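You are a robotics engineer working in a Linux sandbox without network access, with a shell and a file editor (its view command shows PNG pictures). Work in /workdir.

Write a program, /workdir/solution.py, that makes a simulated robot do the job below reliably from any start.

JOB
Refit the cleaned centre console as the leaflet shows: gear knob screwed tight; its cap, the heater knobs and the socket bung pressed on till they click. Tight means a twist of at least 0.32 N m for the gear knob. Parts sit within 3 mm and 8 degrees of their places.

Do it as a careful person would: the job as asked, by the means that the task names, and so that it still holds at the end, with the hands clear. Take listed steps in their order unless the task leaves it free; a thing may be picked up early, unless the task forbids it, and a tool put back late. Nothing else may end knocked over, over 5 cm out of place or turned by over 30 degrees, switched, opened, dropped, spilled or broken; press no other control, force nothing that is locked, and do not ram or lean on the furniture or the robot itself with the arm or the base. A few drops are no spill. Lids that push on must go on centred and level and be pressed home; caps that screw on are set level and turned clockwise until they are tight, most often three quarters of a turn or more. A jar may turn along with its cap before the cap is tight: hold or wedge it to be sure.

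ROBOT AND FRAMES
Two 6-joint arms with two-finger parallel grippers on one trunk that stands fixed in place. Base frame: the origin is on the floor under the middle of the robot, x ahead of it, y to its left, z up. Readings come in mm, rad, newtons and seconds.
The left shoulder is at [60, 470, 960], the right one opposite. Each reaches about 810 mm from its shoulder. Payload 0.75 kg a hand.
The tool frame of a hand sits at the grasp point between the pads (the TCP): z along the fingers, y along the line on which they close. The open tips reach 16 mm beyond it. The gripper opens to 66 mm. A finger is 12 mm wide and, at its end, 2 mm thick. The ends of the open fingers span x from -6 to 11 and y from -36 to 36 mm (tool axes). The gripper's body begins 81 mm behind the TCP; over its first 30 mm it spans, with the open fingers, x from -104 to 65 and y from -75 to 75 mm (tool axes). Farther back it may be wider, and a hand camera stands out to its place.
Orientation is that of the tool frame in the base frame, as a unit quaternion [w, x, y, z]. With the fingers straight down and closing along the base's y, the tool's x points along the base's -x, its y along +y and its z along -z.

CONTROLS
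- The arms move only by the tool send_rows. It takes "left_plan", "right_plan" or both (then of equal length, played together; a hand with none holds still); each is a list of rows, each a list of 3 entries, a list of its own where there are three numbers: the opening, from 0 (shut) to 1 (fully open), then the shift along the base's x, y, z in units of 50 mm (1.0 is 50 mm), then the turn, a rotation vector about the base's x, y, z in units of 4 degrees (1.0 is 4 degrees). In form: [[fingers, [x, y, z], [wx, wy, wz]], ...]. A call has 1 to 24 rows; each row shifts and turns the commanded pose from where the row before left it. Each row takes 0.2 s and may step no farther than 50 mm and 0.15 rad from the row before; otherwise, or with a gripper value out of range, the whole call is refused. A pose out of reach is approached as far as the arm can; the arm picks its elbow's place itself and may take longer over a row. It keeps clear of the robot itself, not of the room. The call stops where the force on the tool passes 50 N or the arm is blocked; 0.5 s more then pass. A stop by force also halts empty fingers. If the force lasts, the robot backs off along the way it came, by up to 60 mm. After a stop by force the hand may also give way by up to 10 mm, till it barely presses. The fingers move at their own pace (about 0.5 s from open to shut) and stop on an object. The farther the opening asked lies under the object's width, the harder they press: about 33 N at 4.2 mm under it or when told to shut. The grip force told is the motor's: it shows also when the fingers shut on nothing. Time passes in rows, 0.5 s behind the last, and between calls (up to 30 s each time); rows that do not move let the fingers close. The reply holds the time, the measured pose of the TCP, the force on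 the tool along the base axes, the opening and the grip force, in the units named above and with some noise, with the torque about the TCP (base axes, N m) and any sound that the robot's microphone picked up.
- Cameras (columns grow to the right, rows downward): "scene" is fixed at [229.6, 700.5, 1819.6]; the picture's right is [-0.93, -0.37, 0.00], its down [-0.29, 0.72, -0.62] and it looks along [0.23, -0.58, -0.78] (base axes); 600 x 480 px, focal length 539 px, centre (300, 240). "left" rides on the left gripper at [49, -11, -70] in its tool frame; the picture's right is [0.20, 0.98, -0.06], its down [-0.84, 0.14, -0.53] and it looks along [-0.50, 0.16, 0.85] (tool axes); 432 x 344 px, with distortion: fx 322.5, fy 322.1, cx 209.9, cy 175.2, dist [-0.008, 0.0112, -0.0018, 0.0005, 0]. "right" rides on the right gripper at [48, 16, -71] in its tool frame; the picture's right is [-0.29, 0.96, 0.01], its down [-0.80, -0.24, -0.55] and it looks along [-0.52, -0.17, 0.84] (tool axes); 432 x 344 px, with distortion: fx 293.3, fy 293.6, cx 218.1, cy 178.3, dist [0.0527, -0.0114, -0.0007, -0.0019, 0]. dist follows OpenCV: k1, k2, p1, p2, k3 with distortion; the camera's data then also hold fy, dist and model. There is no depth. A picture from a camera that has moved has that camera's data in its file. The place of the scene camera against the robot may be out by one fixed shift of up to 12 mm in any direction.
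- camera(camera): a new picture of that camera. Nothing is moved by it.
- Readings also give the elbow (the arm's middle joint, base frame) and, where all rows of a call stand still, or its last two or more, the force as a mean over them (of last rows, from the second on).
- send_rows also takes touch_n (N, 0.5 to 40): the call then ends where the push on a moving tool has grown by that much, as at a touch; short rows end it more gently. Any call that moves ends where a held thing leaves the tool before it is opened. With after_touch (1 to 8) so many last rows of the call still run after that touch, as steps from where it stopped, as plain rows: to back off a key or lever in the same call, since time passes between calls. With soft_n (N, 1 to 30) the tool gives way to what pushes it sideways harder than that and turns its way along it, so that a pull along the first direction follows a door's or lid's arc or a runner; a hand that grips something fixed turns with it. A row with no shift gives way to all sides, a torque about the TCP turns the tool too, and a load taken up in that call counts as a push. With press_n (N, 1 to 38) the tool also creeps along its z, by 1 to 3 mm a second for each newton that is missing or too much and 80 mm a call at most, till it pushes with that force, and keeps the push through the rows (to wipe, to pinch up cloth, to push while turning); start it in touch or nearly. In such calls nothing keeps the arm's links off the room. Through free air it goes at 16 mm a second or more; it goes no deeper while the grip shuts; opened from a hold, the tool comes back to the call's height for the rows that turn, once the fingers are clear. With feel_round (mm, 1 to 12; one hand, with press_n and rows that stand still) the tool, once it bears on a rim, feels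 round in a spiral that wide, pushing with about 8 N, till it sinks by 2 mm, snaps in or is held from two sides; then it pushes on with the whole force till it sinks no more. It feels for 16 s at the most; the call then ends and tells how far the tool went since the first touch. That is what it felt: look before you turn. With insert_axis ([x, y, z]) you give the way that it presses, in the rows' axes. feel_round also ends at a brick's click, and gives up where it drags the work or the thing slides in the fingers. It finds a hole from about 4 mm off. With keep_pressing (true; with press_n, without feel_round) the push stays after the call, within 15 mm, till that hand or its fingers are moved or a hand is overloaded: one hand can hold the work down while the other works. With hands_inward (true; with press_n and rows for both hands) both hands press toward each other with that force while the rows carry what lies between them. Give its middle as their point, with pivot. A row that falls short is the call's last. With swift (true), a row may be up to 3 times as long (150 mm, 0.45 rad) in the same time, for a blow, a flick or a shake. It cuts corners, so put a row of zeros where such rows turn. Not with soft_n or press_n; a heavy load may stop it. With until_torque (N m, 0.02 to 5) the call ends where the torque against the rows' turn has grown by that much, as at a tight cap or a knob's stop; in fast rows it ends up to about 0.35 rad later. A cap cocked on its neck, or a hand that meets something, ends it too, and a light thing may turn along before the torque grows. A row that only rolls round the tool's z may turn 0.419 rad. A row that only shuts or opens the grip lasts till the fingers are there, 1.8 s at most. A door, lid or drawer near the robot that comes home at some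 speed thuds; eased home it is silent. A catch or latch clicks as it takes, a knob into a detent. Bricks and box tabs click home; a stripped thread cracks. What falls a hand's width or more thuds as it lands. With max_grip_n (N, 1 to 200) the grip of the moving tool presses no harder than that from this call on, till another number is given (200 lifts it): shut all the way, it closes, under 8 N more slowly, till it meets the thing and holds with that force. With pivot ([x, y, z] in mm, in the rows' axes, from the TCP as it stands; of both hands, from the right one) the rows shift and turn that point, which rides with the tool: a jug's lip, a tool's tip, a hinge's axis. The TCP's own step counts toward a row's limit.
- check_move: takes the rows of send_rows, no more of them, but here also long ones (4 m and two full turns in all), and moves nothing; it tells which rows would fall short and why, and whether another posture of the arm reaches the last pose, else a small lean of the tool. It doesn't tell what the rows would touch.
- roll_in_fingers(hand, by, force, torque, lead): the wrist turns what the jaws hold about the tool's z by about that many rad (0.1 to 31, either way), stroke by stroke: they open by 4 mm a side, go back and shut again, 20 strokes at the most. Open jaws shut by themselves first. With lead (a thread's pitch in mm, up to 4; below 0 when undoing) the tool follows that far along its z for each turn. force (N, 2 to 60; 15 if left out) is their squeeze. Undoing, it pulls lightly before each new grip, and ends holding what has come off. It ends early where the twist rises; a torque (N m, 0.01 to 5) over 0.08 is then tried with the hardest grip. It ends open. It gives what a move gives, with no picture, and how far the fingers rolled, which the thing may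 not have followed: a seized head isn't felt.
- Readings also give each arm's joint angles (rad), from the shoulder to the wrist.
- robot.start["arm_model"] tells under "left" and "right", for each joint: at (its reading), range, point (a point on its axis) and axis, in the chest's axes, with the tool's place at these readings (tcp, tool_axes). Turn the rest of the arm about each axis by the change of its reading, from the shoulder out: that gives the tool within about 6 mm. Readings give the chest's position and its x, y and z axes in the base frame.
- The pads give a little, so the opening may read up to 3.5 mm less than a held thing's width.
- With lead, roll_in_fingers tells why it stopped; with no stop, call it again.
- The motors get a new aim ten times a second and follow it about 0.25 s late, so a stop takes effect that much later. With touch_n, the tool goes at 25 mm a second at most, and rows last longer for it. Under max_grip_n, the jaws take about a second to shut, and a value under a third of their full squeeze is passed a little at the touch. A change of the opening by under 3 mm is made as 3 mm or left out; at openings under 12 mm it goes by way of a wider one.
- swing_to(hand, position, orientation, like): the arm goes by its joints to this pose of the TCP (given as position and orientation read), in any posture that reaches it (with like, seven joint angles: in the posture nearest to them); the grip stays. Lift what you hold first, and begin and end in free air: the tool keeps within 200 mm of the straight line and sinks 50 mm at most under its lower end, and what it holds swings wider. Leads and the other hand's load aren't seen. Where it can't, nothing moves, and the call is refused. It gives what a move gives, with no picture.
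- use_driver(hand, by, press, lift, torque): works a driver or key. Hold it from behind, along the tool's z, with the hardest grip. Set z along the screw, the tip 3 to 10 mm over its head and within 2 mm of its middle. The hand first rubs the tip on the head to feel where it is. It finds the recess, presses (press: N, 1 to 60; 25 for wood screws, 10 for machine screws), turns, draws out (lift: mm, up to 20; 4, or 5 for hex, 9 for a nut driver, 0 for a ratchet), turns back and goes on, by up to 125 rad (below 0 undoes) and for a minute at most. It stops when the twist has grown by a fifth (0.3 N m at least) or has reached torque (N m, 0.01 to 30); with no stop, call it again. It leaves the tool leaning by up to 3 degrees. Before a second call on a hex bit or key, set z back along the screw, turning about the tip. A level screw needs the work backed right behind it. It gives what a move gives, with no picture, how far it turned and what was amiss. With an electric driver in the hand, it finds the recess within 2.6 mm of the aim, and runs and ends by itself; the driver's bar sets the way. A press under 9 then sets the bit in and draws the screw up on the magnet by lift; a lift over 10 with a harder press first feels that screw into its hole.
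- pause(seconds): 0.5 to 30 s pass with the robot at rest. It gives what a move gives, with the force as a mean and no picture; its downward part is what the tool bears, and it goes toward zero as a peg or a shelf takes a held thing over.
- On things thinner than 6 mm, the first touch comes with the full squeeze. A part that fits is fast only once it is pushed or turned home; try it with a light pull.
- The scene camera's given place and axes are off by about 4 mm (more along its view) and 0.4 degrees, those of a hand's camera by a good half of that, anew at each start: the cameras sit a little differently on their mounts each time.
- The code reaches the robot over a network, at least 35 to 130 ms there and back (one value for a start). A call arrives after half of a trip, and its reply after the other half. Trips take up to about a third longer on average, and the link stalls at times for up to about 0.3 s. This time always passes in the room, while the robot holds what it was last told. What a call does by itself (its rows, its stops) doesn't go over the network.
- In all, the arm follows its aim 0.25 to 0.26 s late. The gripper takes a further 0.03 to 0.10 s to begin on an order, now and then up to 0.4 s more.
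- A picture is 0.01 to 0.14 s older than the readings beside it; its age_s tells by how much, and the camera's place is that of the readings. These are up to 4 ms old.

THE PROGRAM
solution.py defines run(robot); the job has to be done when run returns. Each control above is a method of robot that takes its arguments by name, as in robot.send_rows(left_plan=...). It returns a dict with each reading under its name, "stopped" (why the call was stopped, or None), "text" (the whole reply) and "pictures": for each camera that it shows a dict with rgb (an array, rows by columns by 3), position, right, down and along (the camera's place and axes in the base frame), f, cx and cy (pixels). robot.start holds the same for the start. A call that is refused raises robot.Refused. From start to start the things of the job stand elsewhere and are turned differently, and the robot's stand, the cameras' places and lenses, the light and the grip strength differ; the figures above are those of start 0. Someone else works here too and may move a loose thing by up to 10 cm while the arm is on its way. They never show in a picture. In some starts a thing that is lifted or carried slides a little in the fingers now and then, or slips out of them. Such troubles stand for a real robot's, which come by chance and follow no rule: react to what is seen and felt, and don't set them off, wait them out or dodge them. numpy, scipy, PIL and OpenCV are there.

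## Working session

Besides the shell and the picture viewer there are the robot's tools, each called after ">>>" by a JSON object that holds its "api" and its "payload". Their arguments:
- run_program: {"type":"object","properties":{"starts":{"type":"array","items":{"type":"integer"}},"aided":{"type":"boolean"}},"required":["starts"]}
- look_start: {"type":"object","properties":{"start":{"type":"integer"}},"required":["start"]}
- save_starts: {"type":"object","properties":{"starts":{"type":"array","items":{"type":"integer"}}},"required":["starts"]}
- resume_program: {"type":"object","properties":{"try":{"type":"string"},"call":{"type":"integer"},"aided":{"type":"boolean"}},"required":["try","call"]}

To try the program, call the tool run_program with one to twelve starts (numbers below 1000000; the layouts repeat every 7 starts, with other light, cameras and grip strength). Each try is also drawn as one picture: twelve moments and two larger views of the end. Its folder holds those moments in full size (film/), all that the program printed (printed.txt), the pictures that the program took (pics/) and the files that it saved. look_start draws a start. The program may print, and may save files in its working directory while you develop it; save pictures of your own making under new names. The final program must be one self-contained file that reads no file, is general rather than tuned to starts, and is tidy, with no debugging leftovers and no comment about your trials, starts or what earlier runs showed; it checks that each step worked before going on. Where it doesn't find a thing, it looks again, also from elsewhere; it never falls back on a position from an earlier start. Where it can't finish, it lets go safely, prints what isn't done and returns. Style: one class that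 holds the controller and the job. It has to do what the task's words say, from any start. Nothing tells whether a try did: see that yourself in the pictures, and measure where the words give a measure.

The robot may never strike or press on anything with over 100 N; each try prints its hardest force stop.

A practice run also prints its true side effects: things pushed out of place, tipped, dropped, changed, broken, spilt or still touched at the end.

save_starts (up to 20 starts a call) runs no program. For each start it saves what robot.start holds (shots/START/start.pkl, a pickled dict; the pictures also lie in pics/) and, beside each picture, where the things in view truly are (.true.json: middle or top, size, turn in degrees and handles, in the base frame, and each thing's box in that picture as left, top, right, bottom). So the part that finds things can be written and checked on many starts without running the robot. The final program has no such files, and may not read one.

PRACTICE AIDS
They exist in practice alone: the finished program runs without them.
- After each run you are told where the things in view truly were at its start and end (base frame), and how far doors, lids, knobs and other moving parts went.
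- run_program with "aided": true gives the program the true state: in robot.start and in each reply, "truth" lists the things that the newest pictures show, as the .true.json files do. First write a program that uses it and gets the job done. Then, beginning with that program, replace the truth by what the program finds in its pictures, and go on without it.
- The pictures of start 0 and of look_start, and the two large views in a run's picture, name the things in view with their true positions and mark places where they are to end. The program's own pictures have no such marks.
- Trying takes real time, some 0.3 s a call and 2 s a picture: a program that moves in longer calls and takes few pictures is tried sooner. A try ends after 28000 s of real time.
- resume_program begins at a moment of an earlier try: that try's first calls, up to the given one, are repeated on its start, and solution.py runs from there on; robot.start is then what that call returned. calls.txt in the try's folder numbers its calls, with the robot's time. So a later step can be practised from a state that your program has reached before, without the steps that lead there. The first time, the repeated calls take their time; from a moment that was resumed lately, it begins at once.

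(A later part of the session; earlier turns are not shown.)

```bash
cd /workdir && cat src/d_things.py src/e_arm.py src/k_control.py
```

```text
# ---------------------------------------------------------------- the console and its parts
# Sizes are nominal; one common scale is measured at run time. A part's frame is at the middle of its
# foot. The console's is at the middle of its top face, with x from the heater end to the cup end.

DARK, BROWN, MID, LIGHT = 0.1, 0.3, 0.5, 0.8
CONSOLE_HALF = np.array([200.0, 80.0])
CONSOLE_HEIGHT = 45.0
LEVER_X, LEVER_TOP = -35.0, 72.8
THREAD_START, THREAD_END = 68.6, 58.0
HEATER_X, SPINDLE_Y, SPINDLE_TOP = -168.0, 50.0, 11.0
SWITCH_HOLES = [(x, y) for x in (-112.0, 42.0) for y in (42.0, 0.0, -42.0)]
CUP_HOLES = [(105.0, 38.0), (105.0, -38.0)]
COIN_X = 170.0
CHAMFER = 1.25
SNUG, TIGHT, AMPLE = 0.36, 0.55, 0.75  # torques as read, which include about 0.2 N m of the wrist's friction
FIRM_PRESS, HARD_PRESS = 38, 44
POSSIBLE, LIKELY, SURE = 0.48, 0.6, 0.75  # shares of an outline that lie on edges
ON_FOOT, ON_HEAD = 0, 180 * DEG
ASKEW, ODD = spread(0, 0, 4, 11, 11, 0), 0.07  # a toppled part's pose is more in doubt, and it must fit that much better
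COLOUR_NAMES = ("white", "red", "orange", "yellow", "green", "blue")


def make_kind(name, solids, widths, tips, flats=(), sunk=0.0, entry=None, mouth=0.0, fit="loose", bite=4.0, hollow=False,
              side=88):
    """A kind of part.

    widths: where it is held, across x and y; tips: height of the fingertips; flats: the headings (degrees) at which
    the fingers meet flat faces; sunk: how much of it its seat hides; entry: how far above its seat it first meets the
    console; mouth: how far it is over the lever by then; fit: loose, click or screw; bite: how far behind the tips
    the fingers bear on it; hollow: it would squash in a grip, so the fingers spread inside it; side: its tilt (degrees)
    when it lies on its side.
    """
    half = np.max([solid.core + solid.corners[:, 0].max() for solid in solids], axis=0)
    crown = solids[-1]
    top = crown.corners[:, 1].argmax()
    return Record(name=name, solids=solids, widths=widths, tips=tips, flats=flats, sunk=sunk, entry=entry or sunk,
                  mouth=mouth, fit=fit, bite=bite, hollow=hollow, side=side * DEG, half=half, height=crown.corners[top, 1],
                  round=half[0] == half[1], shade=crown.shade[top],
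                  open=crown.corners[-1, 1] < crown.corners[top, 1], face=swept(crown, crown.corners[[top]] - [2, 0])[0],
                  lookalikes=[np.eye(4)] + [turn_z(90 * DEG)] * bool(1 < half.max() / half.min() < 1.5),
                  skin=np.vstack([swept(solid, solid.corners)[:, ::2].reshape(-1, 3) for solid in solids]))


SWITCH = make_kind("switch", [
    make_solid(10.9, 12.9, (0, CHAMFER, DARK), (0.1, CHAMFER, DARK), (0.1, 14.3, DARK), (0, 14.5, DARK)),
    make_solid(9, 11, (0, 14.5, MID), (1.6, 14.5, MID), (2, 15.2, MID), (2, 24.1, MID), (1.73, 25.1, MID), (1, 25.83, MID),
               (0.05, 26.1, MID), (0, 26.1, MID))],
    widths=(22, 26), tips=16, flats=range(0, 360, 90), sunk=14)
BUNG = make_kind("socket bung", [
    make_solid(0, 0, (0, 0, MID), (9.1, 0, MID), (10, 0.9, MID), (10, 15.1, DARK), (12.3, 15.1, DARK), (12.3, 27.7, DARK),
               (10, 30, DARK), (7.6, 30, MID), (4.9, 30, DARK), (0, 30, DARK))],
    widths=(24,), tips=18, sunk=15.4, fit="click")
HEATER_KNOB = make_kind("heater knob", [
    make_solid(0, 0, (0, 0, DARK), (15.6, 0, DARK), (16.8, 1.2, DARK), (17.1, 14.6, LIGHT), (17.1, 18.2, DARK), (14.7, 20, DARK),
               (0, 20, DARK))],
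    widths=(34,), tips=5, entry=SPINDLE_TOP, fit="click")
COIN_HOLDER = make_kind("coin holder", [
    make_solid(11.9, 44.7, (0, 0, BROWN), (2.6, 0, BROWN), (5, 5.2, BROWN), (5, 27.4, BROWN), (4.3, 27.6, BROWN),
               (2.4, 27.6, BROWN), (2.4, 4.2, BROWN), (2, 3.4, BROWN), (1.2, 3, BROWN), (0, 3, BROWN))],
    widths=(34, 100), tips=18, flats=range(0, 360, 90), sunk=16)
CUP_LINER = make_kind("cup liner", [
    make_solid(0, 0, (0, 0, DARK), (27.4, 0, DARK), (29, 1.6, DARK), (29, 44.2, LIGHT), (29, 47.3, DARK), (27.8, 47.4, DARK),
               (26.1, 47.4, DARK), (26.1, 7.4, DARK), (25.6, 6.4, DARK), (24.6, 5.9, DARK), (0, 5.9, DARK))],
    widths=(52,), tips=37, sunk=36, bite=10, hollow=True)
GAITER = make_kind("gaiter", [
    make_solid(39, 35, (0, 0, MID), (2.7, 0, MID), (2.7, 8.4, LIGHT), (0, 8.4, LIGHT), count=30),
    make_solid(0, 0, (0, 8.4, DARK), (34.8, 8.4, DARK), (29.2, 18.5, DARK), (20.5, 32, DARK), (12.8, 40.5, DARK),
               (12.8, 54, DARK), (5.6, 54, DARK), (5.6, 10, DARK), (0, 10, DARK))],
    widths=(25.6,), tips=42, flats=range(15, 360, 30), sunk=6, entry=LEVER_TOP + 6 - 34, mouth=34)
COLLAR = make_kind("collar", [
    make_solid(0, 0, (5.3, 0, MID), (13.9, 0, MID), (15, 1.1, MID), (15, 9.5, LIGHT), (5.3, 9.5, DARK), (5.3, 0, DARK))],
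    widths=(30,), tips=1.5, entry=LEVER_TOP - 48)
GEAR_KNOB = make_kind("gear knob", [
    make_solid(0, 0, (0, 0, DARK), (12.4, 0, DARK), (12.8, 0.4, DARK), (12.8, 8.6, DARK), (19.6, 18.3, DARK), (21.9, 25.5, DARK),
               (22, 35.7, DARK), (20.7, 39.3, DARK), (16.1, 46, DARK), (11.3, 46, DARK), (11.3, 39.3, DARK), (0, 39.3, DARK))],
    widths=(44,), tips=16, entry=LEVER_TOP - THREAD_START, fit="screw", bite=13, side=72)
KNOB_CAP = make_kind("knob cap", [
    make_solid(0, 0, (0, 0, DARK), (8, 0, DARK), (10, 2, DARK), (10, 5.5, MID), (15, 5.5, MID), (15.5, 6, MID),
               (15.5, 13.4, LIGHT), (14.1, 15, LIGHT), (8, 15.1, LIGHT), (0, 15.1, LIGHT))],
    widths=(31,), tips=7.3, sunk=6, fit="click")
KINDS = (SWITCH, BUNG, HEATER_KNOB, COIN_HOLDER, CUP_LINER, GAITER, COLLAR, GEAR_KNOB, KNOB_CAP)

# The leaflet's steps in their order, each with its parts and their seats on the console.
STEPS = ([(SWITCH, x, y, -SWITCH.sunk) for x, y in SWITCH_HOLES[:3]],
         [(SWITCH, x, y, -SWITCH.sunk) for x, y in SWITCH_HOLES[3:]],
         [(BUNG, HEATER_X, 0, -BUNG.sunk)] + [(HEATER_KNOB, HEATER_X, y, 0) for y in (SPINDLE_Y, -SPINDLE_Y)],
         [(CUP_LINER, x, y, -CUP_LINER.sunk) for x, y in CUP_HOLES] + [(COIN_HOLDER, COIN_X, 0, -COIN_HOLDER.sunk)],
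         [(GAITER, LEVER_X, 0, -GAITER.sunk)],
         [(COLLAR, LEVER_X, 0, GAITER.height - GAITER.sunk)],
         [(GEAR_KNOB, LEVER_X, 0, THREAD_END)],
         [(KNOB_CAP, LEVER_X, 0, THREAD_END + GEAR_KNOB.height - KNOB_CAP.sunk)])

HOLE_EDGES = np.vstack([circle(HEATER_X, 0, 0, 10.3, 24, bright=-1), oblong(COIN_X, 0, 0, 17.75, 50.65, 1.5, 4, bright=-1),
                        oblong(LEVER_X, 0, 0, 43.1, 39.1, 1.5, 4, bright=-1, weight=0.5)]
                       + [oblong(x, y, 0, 11.55, 13.55, 1.5, 3, bright=-1) for x, y in SWITCH_HOLES]
                       + [circle(x, y, 0, 29.35, 48, bright=-1) for x, y in CUP_HOLES])
RIM_EDGES = oblong(0, 0, 0, *CONSOLE_HALF, 14, 5, weight=0.5)
DOT_EDGES = np.vstack([circle(HEATER_X + 21 * np.cos(angle), y + 21 * np.sin(angle), 0.2, 1.2, 4, weight=0.7)
                       for y in (-SPINDLE_Y, SPINDLE_Y) for angle in np.linspace(-25, 205, 8) * DEG])


def console_outline(eye):
    """The edges of the empty console that show from the eye."""
    holes, rim = HOLE_EDGES.copy(), RIM_EDGES.copy()
    near_side = slant(holes, eye)[:, None] > 1
    holes[:, :3] += CHAMFER * np.where(near_side, outward(holes), -UP)
    rim[:, 6] = slant(rim, eye) > 0.1
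    rows = [holes, rim, DOT_EDGES, rod_sides(LEVER_X, 0, 10, 70, 5, eye, weight=0.5)]
    for y in (-SPINDLE_Y, SPINDLE_Y):
        rows += [rod_sides(HEATER_X, y, 3, 10, 3.2, eye, weight=0.5), circle(HEATER_X, y, SPINDLE_TOP, 2.8, 10, bright=1, weight=0.5)]
    return np.vstack(rows)


def rigid(edges):
    return lambda eye: edges


def doubt_of(kind, covariance):
    """The covariance of a part's pose; the yaw of a round one cannot be seen and is left alone."""
    keep = np.array([1, 1, 1, 1, 1, not kind.round])
    return covariance * np.outer(keep, keep)


def scaled(outline, scale):
    return lambda eye: outline(eye / scale) * [scale, scale, scale, 1, 1, 1, 1, 1]


def part_outline(kind, scale, seated=False):
    def outline(eye):
        edges = solids_outline(kind.solids, eye)
        return edges[edges[:, 2] > kind.sunk + 0.4] if seated else edges
    return scaled(outline, scale)


# The leaflet is a board on a stand. Its frame is at the middle of its lower edge, with y up the sheet.
LEAFLET_HALF, LEAFLET_HEIGHT = 216.5, 311.0
LEAFLET_SLOPE = as_pose([0, 0, 0, 60 * DEG, 0, 0])
PLAN_MIDDLE, PLAN_SCALE = np.array([126.8, 43.6]), 0.36
PLAN_SWITCHES = PLAN_MIDDLE + PLAN_SCALE * np.array(SWITCH_HOLES)
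PLAN_RIM = oblong(*PLAN_MIDDLE, 0, *PLAN_SCALE * CONSOLE_HALF, 5, 4, bright=-1)
PLAN_EDGES = np.vstack([PLAN_RIM] + [oblong(x, y, 0, 3.9, 4.6, 1, bright=1, weight=0.5) for x, y in PLAN_SWITCHES])
LEAFLET_EDGES = np.vstack([PLAN_RIM, oblong(0, LEAFLET_HEIGHT / 2, 0, LEAFLET_HALF, LEAFLET_HEIGHT / 2, 0, 14, bright=1),
                           polygon([(-103, 42), (32, 10), (42, 59), (-94, 85)], 5, bright=-1),
                           polygon([(-208, 217), (-119, 198), (-113, 229), (-202, 246)], 5, bright=-1)])


# ---------------------------------------------------------------- the arms

SHOULDERS = {"left": np.array([60.0, 470.0, 960.0]), "right": np.array([60.0, -470.0, 960.0])}
BENCH_MIDDLE = np.array([530.0, 0.0, 740.0])  # only where the first search is centred
ELBOW_AHEAD, UPPER_ARM, FOREARM, HAND = 60.0, 300.0, 300.0, 199.8
LOWEST_ANGLES = np.array([-2.0, -1.2, 0.56, -1.6, 0.1, -2.9])
HIGHEST_ANGLES = np.array([2.0, 1.24, 2.7, 1.6, 2.1, 2.9])
JOINT_PLAY = np.array([4.5, 13.5, 7.5, 2.8, 2.5, 4.2]) / 1000
JOINT_STIFFNESS = np.array([300, 300, 300, 80, 80, 80]) * 1000.0
ARM_WEIGHTS = (14.3, 4.9, 2.2)
FULL_GAP = 66.0
# Ways to reach out: how far the fingers lean, and by how many mm they stop short of a part's middle.
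STRETCHES = [(lean * DEG, short) for lean in np.r_[0:44:4, 44:57:2] for short in range(0, 15 if lean > 50 else 1, 2)]
# Ways in which a part may have moved in the fingers: degrees about the pads and about its axis, and mm downward.
SLIDES = ((0, 0, 0), (0, -8, 0), (0, 8, 0), (0, 0, 10), (-15, 0, 0), (15, 0, 0), (0, 0, 20), (-30, 0, 0), (30, 0, 0))


def arm_frames(hand, angles):
    """The poses of elbow, wrist and tool at these joint angles: waist, shoulder, elbow, forearm roll, wrist pitch and roll."""
    elbow = shift(*SHOULDERS[hand]) @ turn_z(angles[0]) @ turn_y(angles[1]) @ shift(ELBOW_AHEAD, 0, UPPER_ARM) @ turn_y(angles[2])
    wrist = elbow @ shift(z=FOREARM) @ turn_z(angles[3]) @ turn_y(angles[4]) @ turn_z(angles[5])
    return elbow, wrist, wrist @ shift(z=HAND)


def arm_pose(hand, angles):
    return arm_frames(hand, angles)[2]


def joint_give(angles, weights):
    """How far each joint gives under weights (N) that hang at the elbow, the wrist and the tool."""
    energy = [np.array(arm_frames("left", angles + 1e-4 * step))[:, 2, 3] @ weights for step in np.eye(7, 6)]
    return (energy[6] - energy[:6]) / 1e-4 / JOINT_STIFFNESS


def arm_angles(hand, pose):
    """The joint angles for a pose of the tool; out of reach, those of the stretched arm."""
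    wrist = pose[:3, 3] - HAND * pose[:3, 2] - SHOULDERS[hand]
    upper, crank = np.hypot(ELBOW_AHEAD, UPPER_ARM), np.arctan2(ELBOW_AHEAD, UPPER_ARM)
    bend = np.arccos(np.clip((wrist @ wrist - upper ** 2 - FOREARM ** 2) / (2 * upper * FOREARM), -1, 1))
    waist = np.arctan2(wrist[1], wrist[0])
    shoulder = (np.arctan2(norm(wrist[:2]), wrist[2]) - crank
                - np.arctan2(FOREARM * np.sin(bend), upper + FOREARM * np.cos(bend)))
    m = (turn_z(waist) @ turn_y(shoulder + bend + crank)).T @ pose
    return np.array([waist, shoulder, bend + crank, np.arctan2(m[1, 2], m[0, 2]), np.arccos(np.clip(m[2, 2], -1, 1)),
                     np.arctan2(m[2, 1], -m[2, 0])])


def true_pose(hand, angles, errors):
    """Where the tool truly is at read angles; errors: six of the joints, then a shift of the arm's base."""
    return shift(*errors[6:9]) @ arm_pose(hand, angles + errors[:6])


def leaning_tool(point, heading, lean):
    """The tool at a point, fingers down but leaning so that they point towards the heading; they close level."""
    return shift(*point) @ turn_z(heading) @ turn_y(-lean) @ FINGERS_DOWN


def bearing(hand, point):
    return np.arctan2(point[1] - SHOULDERS[hand][1], point[0] - SHOULDERS[hand][0])


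def rows_between(first, second, opening):
    """Rows of allowed length that take the commanded pose from the first to the second."""
    travel = second[:3, 3] - first[:3, 3]
    turn = first[:3, :3] @ as_step(inverse(first) @ second)[3:]
    count = int(max(norm(travel) / 48, norm(turn) / 0.145)) + 1
    return [[float(opening), (travel / (50 * count)).tolist(), (turn / (4 * DEG * count)).tolist()]] * count


def gripper_balls(gap):
    """Balls (middle and radius, in the tool's frame) that stand for the fingers, the camera and the gripper's body."""
    back = np.array([0, 4, 9, 15, 22, 30, 40, 52, 66, 82.0])
    fingers = [np.column_stack([x, side * (gap / 2 + y), 16 - back, 0 * back]) for side in (-1, 1)
               for x in (-1.8 - 0.36 * back, np.minimum(8.1 + 0.21 * back, 26)) for y in (0.1 * back, 2 + 0.44 * back)]
    camera = [(x, y, -73, 10) for x in (40, 55) for y in (-24, -8, 8, 24)]
    body = [(x, y, z, 12) for x in np.linspace(-93, 54, 10) for y in np.linspace(-64, 64, 9) for z in (-92, -112, -132)
            if z == -92 or x in (-93, 54) or abs(y) == 64]
    return np.vstack(fingers + [camera, body])


def block(pose, half, top, corner=0.0):
    """An upright obstacle: a rounded rectangle up to a height."""
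    return np.array([*pose[:2, 3], yaw_of(pose), half[0] - corner, half[1] - corner, corner, top])


def block_distances(blocks, points):
    """How far each point is from the nearest block."""
    x, y, yaw, half_x, half_y, corner, top = np.array(blocks).T[:, :, None]
    dx, dy = points[:, 0] - x, points[:, 1] - y
    along = np.abs(dx * np.cos(yaw) + dy * np.sin(yaw)) - half_x
    across = np.abs(dy * np.cos(yaw) - dx * np.sin(yaw)) - half_y
    aside = np.hypot(np.maximum(along, 0), np.maximum(across, 0)) + np.minimum(np.maximum(along, across), 0) - corner
    above = points[:, 2] - top
    return (np.hypot(np.maximum(aside, 0), np.maximum(above, 0)) + np.minimum(np.maximum(aside, above), 0)).min(0)


# ---------------------------------------------------------------- self-calibration
# The estimate holds, for each arm, nine errors (see true_pose) and six of its camera's mount, then
# the console's x, y, z and yaw and the scale of all things.

ARM_ERRORS = {"left": slice(0, 9), "right": slice(15, 24)}
MOUNT_ERRORS = {"left": slice(9, 15), "right": slice(24, 30)}
ARM_DOUBT = [0.8 * DEG, 0.45 * DEG, 0.45 * DEG, 3 * DEG, 2 * DEG, 3.5 * DEG, 5, 5, 4, 3, 3, 4] + [0.25 * DEG] * 3
FIRST_DOUBT = np.array(2 * ARM_DOUBT + [25, 25, 25, 3 * DEG, 0.06])
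SLIDING = np.diag([0] * 30 + [1, 1, 0, 1 / 150, 0]) ** 2


def console_pose(estimate):
    return shift(*estimate[30:33]) @ turn_z(estimate[33])


def foreseen(sighting, estimate):
    """The pose in which a hand's camera should see its fingers or the console, at the size it was sought."""
    camera = as_pose(estimate[MOUNT_ERRORS[sighting.hand]]) @ sighting.mount
    if sighting.angles is None:
        return inverse(camera)
    pose = inverse(true_pose(sighting.hand, sighting.angles, estimate[ARM_ERRORS[sighting.hand]]) @ camera) @ console_pose(estimate)
    pose[:3, 3] *= sighting.scale / estimate[34]
    return pose


def linearised(sighting, estimate):
    """How far a sighting is from what is foreseen, and how the latter follows the estimate."""
    back = inverse(foreseen(sighting, estimate))
    jacobian = np.zeros((6, len(estimate)))
    for index in np.r_[ARM_ERRORS[sighting.hand], MOUNT_ERRORS[sighting.hand], 30:35]:
        nudged = estimate.copy()
        nudged[index] += 1e-5
        jacobian[:, index] = as_step(back @ foreseen(sighting, nudged)) / 1e-5
    return as_step(back @ sighting.pose), jacobian


def updated(estimate, doubt, sighting, about):
    """One step of a Kalman filter, linearised about a given estimate."""
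    miss, jacobian = linearised(sighting, about)
    doubt = doubt + SLIDING * sighting.slide ** 2
    gain = np.linalg.solve(jacobian @ doubt @ jacobian.T + sighting.noise, jacobian @ doubt).T
    keep = np.eye(len(estimate)) - gain @ jacobian
    return estimate + gain @ (miss - jacobian @ (estimate - about)), keep @ doubt @ keep.T + gain @ sighting.noise @ gain.T


# ---------------------------------------------------------------- the controller and the job

class ConsoleFitter:
    """Drives both arms and refits the console."""

    def __init__(self, robot):
        self.robot = robot
        self.readings = dict(robot.start)
        self.first_estimate = np.array([0.0] * 30 + [0, 0, 0, 0, 1])
        self.estimate, self.doubt = self.first_estimate.copy(), np.diag(FIRST_DOUBT ** 2)
        self.sightings = []
        self.slide = 0.0
        self.sounds = ""
        self.parts = []
        self.fixtures = []
        self.screens = []
        self.ground = np.empty((0, 3))
        self.arms = {}
        for hand in SHOULDERS:
            mount = inverse(self.read_pose(hand)) @ make_view(robot.start["pictures"][hand]).stated
            self.arms[hand] = Record(command=self.felt_command(hand), heading=np.zeros(6), gap=FULL_GAP, mount=mount, greys=[],
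                                     part=None, hold=None, grip=None, origin=None, parked=False)

    # ------------------------------------------------------------ what is known

    @property
    def scale(self):
        return self.estimate[34]

    @property
    def table(self):
        return self.estimate[32] - CONSOLE_HEIGHT * self.scale

    @property
    def clicked(self):
        return self.sounds.rfind("snap") > self.sounds.rfind("pop")

    def bench(self, margin=0):
        return block(np.eye(4), (2000, 2000), self.table + margin)

    def on_console(self, x=0.0, y=0.0, z=0.0):
        return console_pose(self.estimate) @ shift(x * self.scale, y * self.scale, z * self.scale)

    def read_pose(self, hand):
        pose = shift(*self.readings[hand + "_position"])
        pose[:3, :3] = Rotation.from_quat(np.roll(self.readings[hand + "_orientation"], -1)).as_matrix()
        return pose

    def angles(self, hand):
        return arm_angles(hand, self.read_pose(hand))

    def gap(self, hand):
        return self.readings[hand + "_finger_gap"]

    def push(self, hand):
        return self.readings[hand + "_force"][2]

    def felt_command(self, hand):
        """About the commanded pose that holds the soft arm where it is, with the push that it has."""
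        return arm_pose(hand, self.angles(hand) - joint_give(self.angles(hand), ARM_WEIGHTS - self.push(hand) * UP))

    def tool(self, hand, angles=None):
        """The tool's true pose, now or at these read angles."""
        return true_pose(hand, self.angles(hand) if angles is None else angles, self.estimate[ARM_ERRORS[hand]])

    def angles_for(self, hand, pose):
        """The angles that are read when the tool truly is at this pose."""
        errors = self.estimate[ARM_ERRORS[hand]]
        return arm_angles(hand, shift(*-errors[6:]) @ pose) - errors[:6]

    def mount(self, hand):
        return as_pose(self.estimate[MOUNT_ERRORS[hand]]) @ self.arms[hand].mount

    def reaches(self, hand, pose):
        angles = self.angles_for(hand, pose)
        return bool(np.all((angles > LOWEST_ANGLES) & (angles < HIGHEST_ANGLES - 0.05)))

    def skin(self, part, pose=None):
        return carry(part.pose if pose is None else pose, part.kind.skin * self.scale)

    def lying(self, kind, tilt, spin=0.0):
        """The pose of a part that rests on the ground with some tilt, its middle over the origin."""
        pose = turn_y(tilt) @ turn_z(spin) @ shift(z=-kind.height * self.scale / 2)
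        return shift(z=-carry(pose, kind.skin * self.scale)[:, 2].min()) @ pose if tilt else turn_z(spin)

    def obstacles(self, ignored=None):
        """Blocks for everything that stands on the table."""
        lever = self.on_console(LEVER_X, 0, LEVER_TOP)
        blocks = self.fixtures + [block(self.on_console(), CONSOLE_HALF * self.scale, self.estimate[32], 12),
                                  block(lever, (6, 6), lever[2, 3], 6)]
        for y in (-SPINDLE_Y, SPINDLE_Y):
            spindle = self.on_console(HEATER_X, y, SPINDLE_TOP)
            blocks.append(block(spindle, (4, 4), spindle[2, 3], 4))
        for part in self.parts:
            if not (part is ignored or part.lost or any(part is arm.part for arm in self.arms.values())):
                middle = part.pose @ shift(z=part.kind.height * self.scale / 2)
                half = np.hypot(part.kind.half, toppled(middle) * part.kind.height / 2) * self.scale
                blocks.append(block(middle, half, self.skin(part)[:, 2].max(), half[0] * part.kind.round))
        return blocks

    def room(self, pose, balls, blocks):
        """The least distance of balls that ride on the tool from the blocks."""
        return (block_distances(blocks, carry(pose, balls[:, :3])) - balls[:, 3]).min()

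    # ------------------------------------------------------------ moving

    def send(self, hand, commands, **options):
        """Takes the commanded pose through these poses; tells whether all rows ran and the arm went with them."""
        arm, rows = self.arms[hand], []
        for command in commands:
            rows += rows_between(arm.command, command, arm.gap / FULL_GAP)
            arm.command = command
        arm.parked = False
        for first in range(0, len(rows), 24):
            reply = self.robot.send_rows(**{hand + "_plan": rows[first:first + 24]}, **options)
            self.readings.update(reply)
            self.sounds += reply.get("heard", "")
            if reply["stopped"]:
                arm.command = self.read_pose(hand)
                return False
        felt = self.felt_command(hand)
        if norm((felt - arm.command)[:3, 3]) > 40 + abs(self.push(hand)) and "out of reach" not in self.readings["text"]:
            arm.command = felt
            return False
        return True

    def follow(self, hand, path, learn=0.7, press=0.0, **options):
        """Goes through joint angles, leading each joint by its sag and its friction; what is missed is made up next time."""
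        arm, commands = self.arms[hand], []
        start = last = self.angles(hand)
        for angles in path:
            moves = np.abs(angles - last) > 0.0006
            arm.heading = np.where(moves, np.sign(angles - last), arm.heading)
            last = np.where(moves, angles, last)
            commands.append(arm_pose(hand, angles - joint_give(angles, ARM_WEIGHTS - press * UP) + JOINT_PLAY * arm.heading))
        done = self.send(hand, commands, **options)
        if done:
            reached = self.read_pose(hand)
            meant = arm_pose(hand, self.angles(hand) + learn * (path[-1] - self.angles(hand)) * (last != start))
            missed = as_step(inverse(meant) @ reached)
            arm.command = arm.command @ as_pose(missed / max(1, norm(missed[:3]) / 8, norm(missed[3:]) / 0.04))
        return done

    def glide(self, hand, goal, pace=10.0, **options):
        """Goes straight to a pose, by so many mm a row."""
        start = self.tool(hand)
        step = as_step(inverse(start) @ goal)
        count = int(max(norm(step[:3]), 200 * norm(step[3:])) / pace) + 1
        return self.follow(hand, [self.angles_for(hand, blend(start, goal, (n + 1) / count)) for n in range(count)], **options)

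    def miss(self, hand, goal, way, point=(0, 0, 12)):
        """How far a point that rides on the tool still has to go along a way, and how far it is to the side."""
        offset = carry(self.tool(hand), point) - carry(goal, point)
        return -offset @ way, offset - (offset @ way) * way

    def swung(self, hand, way, aside):
        """The commanded pose moved across a way by the wrist alone, whose joints stick least."""
        x, y, _ = np.linalg.solve(np.column_stack([self.tool(hand)[:3, :2], way]), aside) / HAND
        return self.arms[hand].command @ shift(z=-HAND) @ as_pose([0, 0, 0, -y, x, 0]) @ shift(z=HAND)

    def nudge(self, hand, way, length, aside=(0, 0, 0)):
        return self.send(hand, [shift(*way * length) @ self.swung(hand, way, aside)])

    def stir(self, hand, radius):
        """Takes the fingertips once round a small level circle."""
        commands = [self.swung(hand, -UP, point) for point in circle(0, 0, 0, radius, 8)[:, :3]]
        return self.send(hand, commands + [self.arms[hand].command])

    def creep(self, hand, goal, way, point=(0, 0, 12), within=0.8):
        """Goes the last millimetres to a pose in small, corrected steps; tells whether it got there."""
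        spare = self.miss(hand, goal, way, point)[0] + 9
        for _ in range(12):
            ahead, aside = self.miss(hand, goal, way, point)
            if spare < 0 or ahead < 1.2 and norm(aside) < within or ahead < -2.5 or self.push(hand) > 20:
                break
            length = np.clip(0.6 * ahead, 1.5, 6) if ahead > 1.2 else 0
            spare -= length
            if not self.nudge(hand, way, length, -0.6 * aside * (norm(aside) > 0.4)):
                return False
        return self.miss(hand, goal, way, point)[0] < 3

    def lean_on(self, hand, rest, force):
        """Presses down with about this force, from a commanded pose at which the tool just touches."""
        return self.send(hand, [arm_pose(hand, arm_angles(hand, rest) + joint_give(self.angles(hand), (0, 0, force)))] * 2)

    def ease(self, hand):
        """Takes the push off, but not so far that the hand would pull."""
        for _ in range(7):
            if self.push(hand) > 7:
                self.lean_on(hand, self.arms[hand].command, max(0.9 * (5 - self.push(hand)), -10))

    def unload(self, hand):
        """Takes the push off till the tool begins to rise."""
        self.ease(hand)
        start = self.tool(hand)[2, 3]
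        for _ in range(8):
            if self.tool(hand)[2, 3] > start + 0.4 or not self.nudge(hand, UP, 2):
                break

    def raised(self, hand, pose, height):
        """The pose lifted to a height, and drawn towards the shoulder as far as the arm's reach needs."""
        pose = shift(z=max(height - pose[2, 3], 0)) @ pose
        inward = shift(*3 * unit((SHOULDERS[hand] - pose[:3, 3])[:2]))
        for _ in range(80):
            if self.angles_for(hand, pose)[2] > LOWEST_ANGLES[2] - 0.03:
                break
            pose = inward @ pose
        return pose

    def travel(self, hand, goal):
        """Goes to a pose by the lowest way that keeps well clear of everything."""
        for other, arm in self.arms.items():
            if other != hand and not arm.parked:
                self.park(other)
        return self.hop(hand, goal)

    def hop(self, hand, goal):
        arm, start = self.arms[hand], self.tool(hand)
        balls = gripper_balls(max(arm.gap, self.gap(hand)))
        if arm.part:
            balls = np.vstack([balls, np.pad(self.skin(arm.part, arm.hold), ((0, 0), (0, 1)))])
        blocks = self.obstacles() + [self.bench()]
        ends = [(pose[:3, 3], self.room(pose, balls, blocks) - 4) for pose in (start, goal)]
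        for height in min(start[2, 3], goal[2, 3]) + np.arange(0, 226, 25):
            stops = [self.angles_for(hand, pose) for pose in
                     (start, self.raised(hand, start, height), self.raised(hand, goal, height), goal)]
            path = []
            for first, second in zip(stops, stops[1:]):
                step = as_step(inverse(self.tool(hand, first)) @ self.tool(hand, second))
                count = int(max(norm(step[:3]) / 28, norm(step[3:]) / 0.1) + 1.5)
                path += [first + (second - first) * np.sin(np.pi / 2 * (n + 1) / count) ** 2 for n in range(count)]
            if all(self.room(pose, balls, blocks) > min(25, *(room + 0.15 * norm(pose[:3, 3] - end) for end, room in ends))
                   for pose in (self.tool(hand, angles) for angles in path)):
                break
        return self.follow(hand, path, learn=0.5)

    def park(self, hand):
        """Takes an arm out of the other's way and out of the scene camera's view."""
        point = SHOULDERS[hand] * [1, 1.2, 1] + [250, 0, 70]
        self.hop(hand, leaning_tool(point, 0, 0))
        self.arms[hand].parked = True

    def set_gap(self, hand, gap, **options):
        arm = self.arms[hand]
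        arm.gap = float(np.clip(gap, 0, FULL_GAP))
        self.send(hand, [arm.command] * 3, **options)
```

```bash
cd /workdir && cat src/l_look.py src/m_plan.py; cat dev/dbg.py | head -130
```

```text
    # ------------------------------------------------------------ looking

    def look(self, hand):
        """A picture from a hand's camera, placed in the room, with the fingers masked."""
        view = make_view(self.robot.camera(camera=hand)["pictures"][hand])
        view.hand, view.angles, view.gap = hand, arm_angles(hand, view.stated @ inverse(self.arms[hand].mount)), self.gap(hand)
        view.pose = self.tool(hand, view.angles) @ self.mount(hand)
        if self.arms[hand].part:
            self.arms[hand].part.pose = self.tool(hand) @ self.arms[hand].hold
        elif sum(s.hand == hand and s.angles is None for s in self.sightings) < 6:
            self.sight_fingers(view)
        for hull in finger_hulls(view.gap):
            blot(view, view.free, carry(inverse(self.mount(hand)), hull), 4)
        return view

    def hidden(self, view, parts):
        """The view's mask less these parts."""
        free = view.free.copy()
        for part in parts:
            if not part.lost:
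                blot(view, free, carry(inverse(view.pose), self.skin(part)), 4)
        return free

    def learn(self, view, sighting):
        """Takes a sighting into the estimate; while there are few, all are gone through anew."""
        self.sightings.append(sighting)
        if sum(s.hand == view.hand for s in self.sightings) > 12:
            self.estimate, self.doubt = updated(self.estimate, self.doubt, sighting, self.estimate)
        else:
            for _ in range(2):
                about, self.estimate, self.doubt = self.estimate, self.first_estimate, np.diag(FIRST_DOUBT ** 2)
                for earlier in self.sightings:
                    self.estimate, self.doubt = updated(self.estimate, self.doubt, earlier, about)
        view.pose = self.tool(view.hand, view.angles) @ self.mount(view.hand)
        for part in self.parts:
            if part.fitted:
                part.pose = self.on_console(*part.seat)

    def sight_fingers(self, view):
        """Measures where the camera sits from the outline of the fingers."""
        outline, expected = rigid(finger_outline(view.gap)), inverse(self.mount(view.hand))
        poses = [shift(*depth * unit(expected[:3, 3])) @ expected for depth in range(-12, 13, 4)]
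        fit = max((best_fit(view, outline, [pose], spread(3, 3, 3, 0.3, 0.3, 0.3), 36) for pose in poses), key=lambda fit: fit.support)
        if fit.support > 0.6:
            noise = np.linalg.inv(fit.info + np.linalg.inv(spread(9, 9, 9, 1, 1, 1))) + spread(0.15, 0.15, 0.3, 0.1, 0.1, 0.1)
            self.learn(view, Record(hand=view.hand, angles=None, mount=self.arms[view.hand].mount, pose=fit.pose,
                                    noise=noise, slide=0))

    def console_edges(self, view):
        """The edges of the console and of the parts fitted so far that should show in a view."""
        expected = inverse(view.pose) @ self.on_console()
        eye = inverse(expected)[:3, 3]
        edges = scaled(console_outline, self.scale)(eye)
        pixels = project(view, carry(expected, edges[:, :3]))
        rows = [edges[usable(view, pixels, self.hidden(view, self.parts)) | ~usable(view, pixels)]]
        for part in self.parts:
            if part.fitted:
                foot = np.array(part.seat) * self.scale
                rows.append(part_outline(part.kind, self.scale, True)(eye - foot) * ([1] * 7 + [0.3]) + np.pad(foot, (0, 5)))
        return np.vstack(rows)

    def sight_console(self, view):
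        """Measures the console in a hand's picture, which calibrates that arm; tells whether it was seen."""
        expected = inverse(view.pose) @ self.on_console()
        sighting = Record(hand=view.hand, angles=view.angles, mount=self.arms[view.hand].mount, pose=expected,
                          scale=self.scale, slide=self.slide + 0.05)
        from_tool = adjoint(inverse(self.mount(view.hand) @ expected))
        flex = from_tool @ spread(0.3, 0.3, 0.3, 0.12, 0.12, 0.12) @ from_tool.T
        jacobian = linearised(sighting, self.estimate)[1]
        doubt = jacobian @ (self.doubt + SLIDING * self.slide ** 2) @ jacobian.T + flex
        outline, free = rigid(self.console_edges(view)), self.hidden(view, [part for part in self.parts if not part.fitted])
        loose = 9 * doubt + spread(3, 3, 3, 1, 1, 1)
        slides = [expected @ shift(x, y) for x, y in itertools.product((0, -3, 3), repeat=2)]
        fit = max((fit_edges(view, outline, pose, loose, expected=expected, free=free) for pose in slides), key=lambda f: f.count)
        pushed = spread(9, 9, 0, 0, 0, 3)
        for share in (1.5, 0.6, 0.2):
            if fit.support < 0.7:
                poses = [expected] + scatter(expected if share > 1 else fit.pose, share * (doubt + pushed), 100)
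                fit = max(fit, best_fit(view, outline, poses, loose + pushed, 70, 8, free), key=lambda f: f.count)
        if fit.support < 0.55 or fit.count * fit.support < 30:
            return False
        sighting.pose, sighting.noise = fit.pose, np.linalg.inv(fit.info + np.linalg.inv(100 * loose)) + flex
        miss = as_step(inverse(expected) @ fit.pose)
        if miss @ np.linalg.solve(doubt + sighting.noise, miss) > 25:
            sighting.slide += 5.0
        self.slide = 0.0
        self.learn(view, sighting)
        top = project(view, carry(fit.pose, RIM_EDGES[:, :3] * [0.98, 0.93, 0] * self.scale))
        self.arms[view.hand].greys += sample(view.soft, top[usable(view, top, free)][::4]).tolist()
        return True

    def glance(self, hand, point, distance, turn):
        """A look from elsewhere, after which the hand comes back."""
        start = self.tool(hand)
        view = self.look_at(hand, point, distance, turn=turn)
        self.travel(hand, self.raised(hand, start, start[2, 3] + 13))
        self.glide(hand, start)
        return view

    def watch_console(self, view):
        """Measures the console in a picture or, failing that, from farther off."""
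        if self.sight_console(view):
            return
        for x, distance, turn in ((0, 220, 0), (0, 280, 0), (100, 280, 25), (-100, 280, -25)):
            if self.sight_console(self.glance(view.hand, self.on_console(x)[:3, 3], distance, turn)):
                view.pose = self.tool(view.hand, view.angles) @ self.mount(view.hand)
                return
            self.slide += 10
        raise RuntimeError("the console could no longer be seen")

    def grey(self, hand):
        """The console's colour as a hand's camera shows it."""
        return np.median(self.arms[hand].greys, axis=0)

    def colour(self, view, kind, pose):
        """The colour of a part's top (pose: in the camera's frame), with the console's grey as one."""
        pixels = project(view, carry(pose, kind.face * self.scale))
        shown = usable(view, pixels)
        return np.median(sample(view.rgb, pixels[shown | ~shown.any()]), axis=0) / self.grey(view.hand)

    def looks_like(self, part, colour):
        """Whether a colour suits a part."""
        if part.kind is not SWITCH:
            return {DARK: colour.mean() < 0.95, LIGHT: colour.mean() > 0.8}.get(part.kind.shade, True)
        if part.colour is None:
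            return colour.max() > 0.7
        known = np.array([other.colour for other in self.parts if other.kind is SWITCH and other.colour is not None])
        return colour.max() > 0.7 and abs(tint(colour) - tint(part.colour)) < abs(tint(colour) - tint(known)).min() + 0.2

    def overlap(self, thing, other):
        first, second = (carry(one.pose, one.kind.height * self.scale / 2 * UP) for one in (thing, other))
        return norm((first - second)[:2]) < 0.8 * self.scale * (thing.kind.half.min() + other.kind.half.min())

    def may_be(self, part, thing):
        """Whether a thing that was seen suits a part and is not another one whose place is known."""
        others = [other for other in self.parts
                  if other is not part and not other.lost and (other.kind is part.kind or not other.fitted)]
        return (thing.kind is part.kind and (toppled(thing.pose) or self.looks_like(part, thing.colour))
                and not any(self.overlap(thing, other) for other in others))

    def measure(self, view, part, doubt, radius):
        """Fits a part near where it is thought to be; tells whether it is there."""
        kind, things = part.kind, []
        for turn in kind.lookalikes + [self.lying(kind, ON_HEAD)] * part.upset:
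            poses = [inverse(view.pose) @ part.pose @ turn]
            fit = best_fit(view, part_outline(kind, self.scale), poses, doubt_of(kind, doubt), radius, 3)
            pose = view.pose @ fit.pose
            thing = Record(kind=kind, pose=pose, colour=self.colour(view, kind, fit.pose), score=fit.support - ODD * toppled(pose))
            if fit.support > 0.5 and fit.seen > 0.35 and self.may_be(part, thing):
                things.append(thing)
        part.pose = max(things, key=lambda thing: thing.score, default=part).pose
        return bool(things)

    def holds(self, hand):
        return abs(self.gap(hand) - self.arms[hand].grip.held) < 8

    def check_hold(self, hand):
        """Measures how the part sits in the fingers; gives the picture, or nothing if the part is gone."""
        arm, view = self.arms[hand], self.look(hand)
        kind, expected = arm.part.kind, inverse(self.mount(hand)) @ arm.hold
        pads = inverse(arm.hold) @ inverse(arm.grip.pose) @ arm.grip.contact
        outline, turn = part_outline(kind, self.scale), adjoint(pads)
        fit = fit_edges(view, outline, expected, doubt_of(kind, turn @ spread(0.5, 0.4, 0.6, 0.5, 0.8, 0.6) @ turn.T))
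        for pivot, twist, drop in SLIDES:
            pose = shift(*-drop * view.pose[2, :3]) @ expected @ pads @ turn_y(pivot * DEG) @ turn_z(twist * DEG) @ inverse(pads)
            slid = best_fit(view, outline, [pose], doubt_of(kind, turn @ spread(3, 0.6, 5, 1, 8, 2) @ turn.T), 30)
            fit = slid if slid.support > fit.support + 0.1 else fit
            if fit.support > 0.65:
                break
        if fit.support < 0.35 or not self.holds(hand):
            return None
        arm.hold = self.mount(hand) @ fit.pose
        arm.part.pose = self.tool(hand) @ arm.hold
        return view


    # ------------------------------------------------------------ choosing grips

    def grip(self, kind, heading, lean, short=0, level=None):
        """A way to hold a part: where the fingers bear on it and the tool's pose, in the part's frame, and their gaps."""
        width = kind.widths[round(heading / (90 * DEG) + 1) % len(kind.widths)] * self.scale
        held, loose, firm = (width - 16, width - 30, width + 4) if kind.hollow else (width - 1, width + 13, 0)
        rise = kind.bite if kind.hollow else 5 * np.sin(lean) + kind.bite * np.cos(lean)
        contact = turn_z(heading) @ shift(-short, 0, level or kind.tips * self.scale + rise)
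        return Record(contact=contact, pose=contact @ leaning_tool((0, 0, 0), 0, lean) @ shift(-3, 0, kind.bite - 16),
                      held=held, loose=loose, firm=firm, heading=heading, lean=lean)

    def strain(self, hand, poses, balls, blocks, slack=0.0):
        """How awkward some poses of the tool are; infinite if one is out of reach or in something's way."""
        angles = []
        for pose in poses:
            angles.append(self.angles_for(hand, pose))
            if np.any(angles[-1] < LOWEST_ANGLES - slack) or np.any(angles[-1] > HIGHEST_ANGLES):
                return np.inf
        room = min(self.room(pose, balls, blocks) for pose in poses)
        if room < 0:
            return np.inf
        _, shoulder, elbow, twist, pitch, roll = min(angles, key=lambda a: a[2])
        return (6 * np.exp(-room / 3) + 30 * np.exp((shoulder - HIGHEST_ANGLES[1]) / 0.015)
                + 2 * np.exp((LOWEST_ANGLES[2] - elbow) / 0.12) + 3 * np.exp(-pitch / 0.25) + 0.2 * twist ** 2 + 0.1 * roll ** 2)

    def feasible(self, hand, pose):
        """Whether a hand that holds a part can go to a pose."""
        balls, blocks = gripper_balls(self.gap(hand)), self.obstacles() + [self.bench()]
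        return self.strain(hand, [shift(z=3) @ pose], balls, blocks, slack=0.14) < np.inf

    def plan(self, part, start, end, entry=0.0, limit=np.inf):
        """The easiest way, cheaper than a limit, for one hand to bring a part from one pose to another; a round part may be turned."""
        kind, blocks = part.kind, self.obstacles(part) + [self.bench()]
        headings = np.array(kind.flats or range(0, 360, 15)) * DEG
        spanned = [self.grip(kind, heading, 0).loose < FULL_GAP for heading in headings]
        barred = np.where((kind.round | np.eye(len(headings), dtype=bool)) & spanned, 0, np.inf)
        best, height = Record(cost=limit, hand=None), entry and entry + kind.mouth * self.scale
        for (lean, short), hand in itertools.product(STRETCHES, self.arms):
            toll = 4 * lean ** 2 + 0.2 * short ** 2 + (entry > 0) * (12 * lean ** 4 * (kind.fit == "click") + 3 * short)
            distance = max(norm((pose[:3, 3] - SHOULDERS[hand])[:2]) for pose in (start, end))
            if toll > best.cost or distance > UPPER_ARM + FOREARM + 220 * np.sin(lean) + 20:
                continue
            radial = 0 if kind.flats else bearing(hand, start[:3, 3]) - yaw_of(start)
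            grips = [self.grip(kind, radial + heading, lean, short) for heading in headings]
            taking, leaving = np.zeros((2, len(grips)))
            for n, grip in enumerate(grips):
                balls, first, last = gripper_balls(grip.loose), start @ grip.pose, end @ grip.pose
                taking[n] = self.strain(hand, [shift(z=4) @ first, first @ shift(z=-15), first @ shift(z=-30)], balls, blocks)
                leaving[n] = self.strain(hand, [shift(z=4) @ last, shift(z=height + 12) @ last, last @ shift(z=-30)], balls, blocks)
            costs = toll + taking[:, None] + leaving + barred
            take, leave = np.unravel_index(costs.argmin(), costs.shape)
            if costs.min() < best.cost:
                best = Record(cost=costs.min(), hand=hand, grip=grips[take], entry=entry, height=height,
                              end=end @ turn_z(grips[leave].heading - grips[take].heading))
        return best

    def resting_spots(self, part, hands=SHOULDERS):
        """Free spots of the bench, well apart, that are nearest to these hands."""
        spots = grid((450, 0, self.table), (250, 300), 10)
        spots = spots[block_distances(self.obstacles(part), spots + UP) > norm(part.kind.half) * self.scale + 20]
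        spots = spots[depth_inside(self.ground, spots) > norm(part.kind.half) * self.scale + 10]
        chosen = []
        for spot in sorted(spots, key=lambda spot: max(norm(spot - SHOULDERS[hand]) for hand in hands)):
            if all(norm(spot - other) > 35 for other in chosen):
                chosen.append(spot)
        return chosen[:6]

    def landings(self, part, hand):
        """Poses in which a hand may leave a toppled part, with their tolls: upright, or near by with its top outward."""
        near, spins = self.resting_spots(part, [hand])[::5], np.arange(0, 360, 30 if part.kind.round else 90) * DEG
        for spot, turn in itertools.product(near + self.resting_spots(part)[:1], range(0, 360, 30)):
            yield shift(*spot) @ turn_z(turn * DEG), 0
        for spot, turn, spin in itertools.product(near, (-110, -60, 60, 110), spins):
            yield shift(*spot) @ turn_z(bearing(hand, spot) + turn * DEG) @ self.lying(part.kind, 90 * DEG, spin), 12 + abs(turn) / 10

    def righting(self, part):
        """A move that stands a toppled part on its foot, or else lays it so that the next one can."""
        kind, blocks = part.kind, self.obstacles(part) + [self.bench()]
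        level = max(min(kind.tips + kind.bite, kind.height - 7) * self.scale, 7)
        best = Record(cost=np.inf, hand=None)
        for hand in () if kind.hollow else self.arms:
            landings = list(self.landings(part, hand))
            for heading, lean in itertools.product(kind.flats or range(0, 360, 15), range(-180, 180, 6)):
                grip = self.grip(kind, heading * DEG, lean * DEG, level=level)
                balls, way = gripper_balls(grip.loose), np.array([grip.pose, grip.pose @ shift(z=-30)])
                taking = self.strain(hand, part.pose @ way, balls, blocks) + 10 * (part.pose @ grip.pose)[2, 1] ** 2
                for end, toll in landings if grip.loose < FULL_GAP else ():
                    cost = taking + toll + (taking + toll < best.cost and self.strain(hand, end @ way, balls, blocks))
                    if cost < best.cost:
                        best = Record(cost=cost, hand=hand, grip=grip, entry=0, height=0, end=end)
        return best

    def route(self, part):
        """A part's next move: to its seat, or to a spot where it can be taken anew, mostly by the other hand."""
        if toppled(part.pose):
            return self.righting(part)
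        seat = self.on_console(*part.seat[:2], THREAD_START if part.kind.fit == "screw" else part.seat[2])
        entry = part.kind.entry * self.scale
        best = self.plan(part, part.pose, seat, entry)
        limit = best.cost - 2.5
        turns = [0] if part.kind.round else range(-60, 61, 20)
        for spot, turn in itertools.product(self.resting_spots(part) if limit > 1 else [], turns):
            rest = shift(*spot) @ turn_z(yaw_of(seat) + turn * DEG)
            second = self.plan(part, rest, seat, entry, limit)
            first = self.plan(part, part.pose, rest, 0, limit - second.cost) if second.hand else second
            if first.hand:
                best, limit = first, first.cost + second.cost
        return best
import pickle, time, traceback, sys
np.set_printoptions(precision=1, suppress=True, linewidth=200)
TRACE = []; CAP = 2400
def say(*a): TRACE.append(' '.join(str(x) for x in a))
class Tap:
    """records all calls for replay"""
    def __init__(s, robot): s.r = robot; s.start = robot.start; s.Refused = robot.Refused; s.log = [('start', {}, robot.start)]
    def __getattr__(s, name):
        def call(**kw):
            assert len(s.log) < CAP
            rep = getattr(s.r, name)(**kw); s.log.append((name, kw, rep))
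            if name != 'camera' and (rep['stopped'] or rep.get('heard')): say('      !', len(s.log) - 1, str(rep['stopped']).replace('stopped in row', '').replace('the force on the tool passed its limit at', 'F')[:60], rep.get('heard'))
            return rep
        return call
def overlay(view, fits, name, scale=1.5):
    im = np.ascontiguousarray(cv2.resize((255 * (view.rgb / 255) ** .7).astype('u1'), None, fx=scale, fy=scale, interpolation=cv2.INTER_CUBIC))
    for f in fits:
        if not f.count: continue
        for u, c in zip(project(view, carry(f.pose, f.edges[:, :3])), f.on_edge):
            cv2.circle(im, tuple(np.int32(((u + .5) * scale - .5) * 16).tolist()), 16, (0, 255, 0) if c > .5 else (255, 0, 0), -1, 16, 4)
    cv2.imwrite(name + '.jpg', im[::-1, ::-1, ::-1])
def st6(T): return as_step(T) / [1, 1, 1, DEG, DEG, DEG]
STATES = {}; FITS = []
def keep(J): STATES[len(J.robot.log) - 1] = pickle.dumps({k: v for k, v in vars(J).items() if k not in ('robot', 'readings')} | {'readings': {k: v for k, v in J.readings.items() if k != 'pictures'}})
def restore(J, folder, n):
    vars(J).update(pickle.loads(pickle.load(open(f'/workdir/runs/{folder}/states.pkl', 'rb'))[n]))
    for p in J.parts: p.kind = [k for k in KINDS if k.name == p.kind.name][0]
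_fe = fit_edges
def fit_edges(view, *a, **k):
    f = _fe(view, *a, **k); FITS.append((view, f)); del FITS[:-12]; return f
def hook(name):
    def deco(fn):
        orig = getattr(ConsoleFitter, name); setattr(ConsoleFitter, name, lambda J, *a, **k: fn(J, lambda: orig(J, *a, **k), *a, **k))
    return deco
N = lambda J: len(J.robot.log) - 1
def truth_of(J, part, pose, frame=None):
    T = [t for n, k, r in J.robot.log[-1:] for t in r.get('truth', []) if t['name'] == {'gaiter': 'gear gaiter', 'collar': 'gaiter collar'}.get(part.name, part.name)]
    C = [t for n, k, r in J.robot.log for t in r.get('truth', []) if t['name'] == 'centre console']
    if not T or not C: return ''
    t = min(T, key=lambda t: norm(t['centre'] - pose[:3, 3])); c = C[-1]
    W = J.on_console() @ inverse(shift(*c['centre'][:2], c['foot_top_z'][0] + 45 * c['size'][0] / 400) @ turn_z(c['yaw'] * DEG))
    return 'TRUE-est %s tilt %s' % ((carry(W, t['centre']) - carry(pose, UP * part.kind.height * J.scale / 2)) @ (np.eye(3) if frame is None else (pose @ frame)[:3, :3]), t['tilt'])
def shown(J, tag):
    if not FITS: return ''
    v, f = max(FITS, key=lambda vf: vf[1].support); overlay(v, [f], 'o%04d%s' % (N(J), tag)); return ' '.join('%.2f' % f.support for v, f in FITS[-6:]) + ' seen %.2f' % f.seen
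@hook('survey')
def _(J, go):
    t = time.time(); go(); say('survey', N(J), J.estimate[30:33], 'k %.3f' % J.scale, '%.0fs' % (time.time() - t))
    for p in J.parts: say('  ', p.name, p.lost, p.pose[:3, 3], '%.0f' % (yaw_of(p.pose) / DEG), None if p.colour is None else (p.colour * 100).astype(int))
@hook('candidates')
def _(J, go, views, kind, places, count, upset):
    r = list(go()); say('    cand', len(views), kind.name, len(places), ' '.join('%.2f' % t.score + upset * ('@%s/%.0f' % (t.pose[:3, 3].astype(int), lean_of(t.pose) / DEG)) for t in sorted(r, key=lambda t: -t.score)[:count // 2 - 1 + upset])); return r
@hook('fit_part')
def _(J, go, part): keep(J); say('PART', part.name, N(J), 'clock', J.readings['clock']); return go()
@hook('screw')
def _(J, go, *a): keep(J); say('  screw', N(J)); return go()
@hook('search')
def _(J, go, part):
    keep(J); say('  SEARCH', N(J), part.pose[:3, 3]); go(); say('  found', N(J), part.pose[:3, 3], 'tilt %.0f' % (lean_of(part.pose) / DEG), truth_of(J, part, part.pose))
@hook('route')
def _(J, go, part):
    t = time.time(); m = go()
    if not m.hand: say('NOTE noroute'); return m
    say('  route', N(J), m.hand, 'lean %.0f cost %.1f' % (m.grip.lean / DEG, m.cost), 'entry %.1f' % m.entry, m.end[:3, 3], '%.1fs' % (time.time() - t)); return m
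@hook('measure')
def _(J, go, view, part, *a, **k):
    keep(J); FITS.clear(); b = part.pose; r = go(); say('    measure', N(J), r, st6(inverse(b) @ part.pose), shown(J, 'm'), truth_of(J, part, part.pose)); return r
@hook('check_hold')
def _(J, go, h):
    keep(J); FITS.clear(); arm = J.arms[h]; b = arm.hold; r = go(); c = arm.grip.contact
    say('    hold', N(J), bool(r), st6(inverse(b @ c) @ arm.hold @ c), shown(J, 'h'), 'gap %.1f/%.1f' % (J.gap(h), arm.grip.held), truth_of(J, arm.part, J.tool(h) @ arm.hold)); return r
@hook('sight_console')
def _(J, go, view):
    FITS.clear(); b = inverse(J.on_console()) @ J.tool(view.hand); r = go(); f = max((f for v, f in FITS), key=lambda f: f.count)
    say('    console', N(J), r, (inverse(J.on_console()) @ J.tool(view.hand) - b)[:3, 3], 'sup %.2f n %d' % (f.support, f.count), 'SLID' * bool(r and J.sightings[-1].slide > 1)); FITS.clear(); return r
@hook('inspect')
def _(J, go, h, part):
    keep(J); r = go(); say('    inspect', N(J), '%.1f' % r, (inverse(J.on_console(*part.seat)) @ part.pose)[:3, 3], 'lean %.0f' % (lean_of(part.pose) / DEG), shown(J, 'i'), truth_of(J, part, part.pose)); return r
@hook('creep')
def _(J, go, h, goal, way, point=(0, 0, 12), **k):
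    n = N(J); r = go(); a, s = J.miss(h, goal, way, point); say('    creep', N(J), r, N(J) - n, '%.1f' % a, s); return r
@hook('sink')
def _(J, go, h, goal, point, *a, **k):
    n = N(J); r = go(); a, s = J.miss(h, goal, -UP, point); say('    sink', N(J), N(J) - n, 'left %.1f' % a, s[:2], np.round(J.readings[h + '_force'])); return r
@hook('insert')
def _(J, go, h, goal, entry):
    a = J.arms[h]; e = truth_of(J, a.part, J.tool(h) @ a.hold, a.grip.contact) if J.robot.log[-1][0] == 'camera' else ''
    if entry and e: say('    BIAS', a.part.kind.name, h, '%.0f' % (a.grip.lean / DEG), e)
    r = go(); say('    insert', N(J), 'left %.1f' % r); return r
@hook('press_home')
def _(J, go, h, *a): z = J.tool(h)[2, 3]; r = go(); say('    press', N(J), 'dz %.1f' % (J.tool(h)[2, 3] - z), np.round(J.readings[h + '_force'])); return r
@hook('stroke')
def _(J, go, h, knob, *a):
    keep(J); b = J.tool(h); n = N(J); r = go()
    say('    turn', N(J), '%.0f' % (yaw_of(J.tool(h) @ inverse(b)) / DEG), (inverse(J.on_console(LEVER_X)) @ knob.pose)[:3, 3] / J.scale, np.round(J.readings[h + '_force']), [int(100 * e[2][h + '_ft_torque'][2]) for e in J.robot.log[n + 1:]], J.gap(h)); return r
def main(J, robot): J.refit()
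def run(robot):
    robot = Tap(robot); fresh = 'left' in robot.start['pictures'] and 'right' in robot.start['pictures']
    J = ConsoleFitter(robot) if fresh else object.__new__(ConsoleFitter); J.robot = robot; t = time.time()
    try: main(J, robot)
    except Exception: traceback.print_exc(file=sys.stdout)
    print('real %.0fs' % (time.time() - t))
    pickle.dump(robot.log, open('log.pkl', 'wb')); pickle.dump(STATES, open('states.pkl', 'wb')); open('trace.txt', 'w').write('\n'.join(TRACE) + '\n')
@hook('put_back')
def _(J, go, *a): keep(J); say('NOTE putback%d' % N(J)); return go()
@hook('set_aside')
def _(J, go, p, *a): say('NOTE aside', p.name); return go()
```

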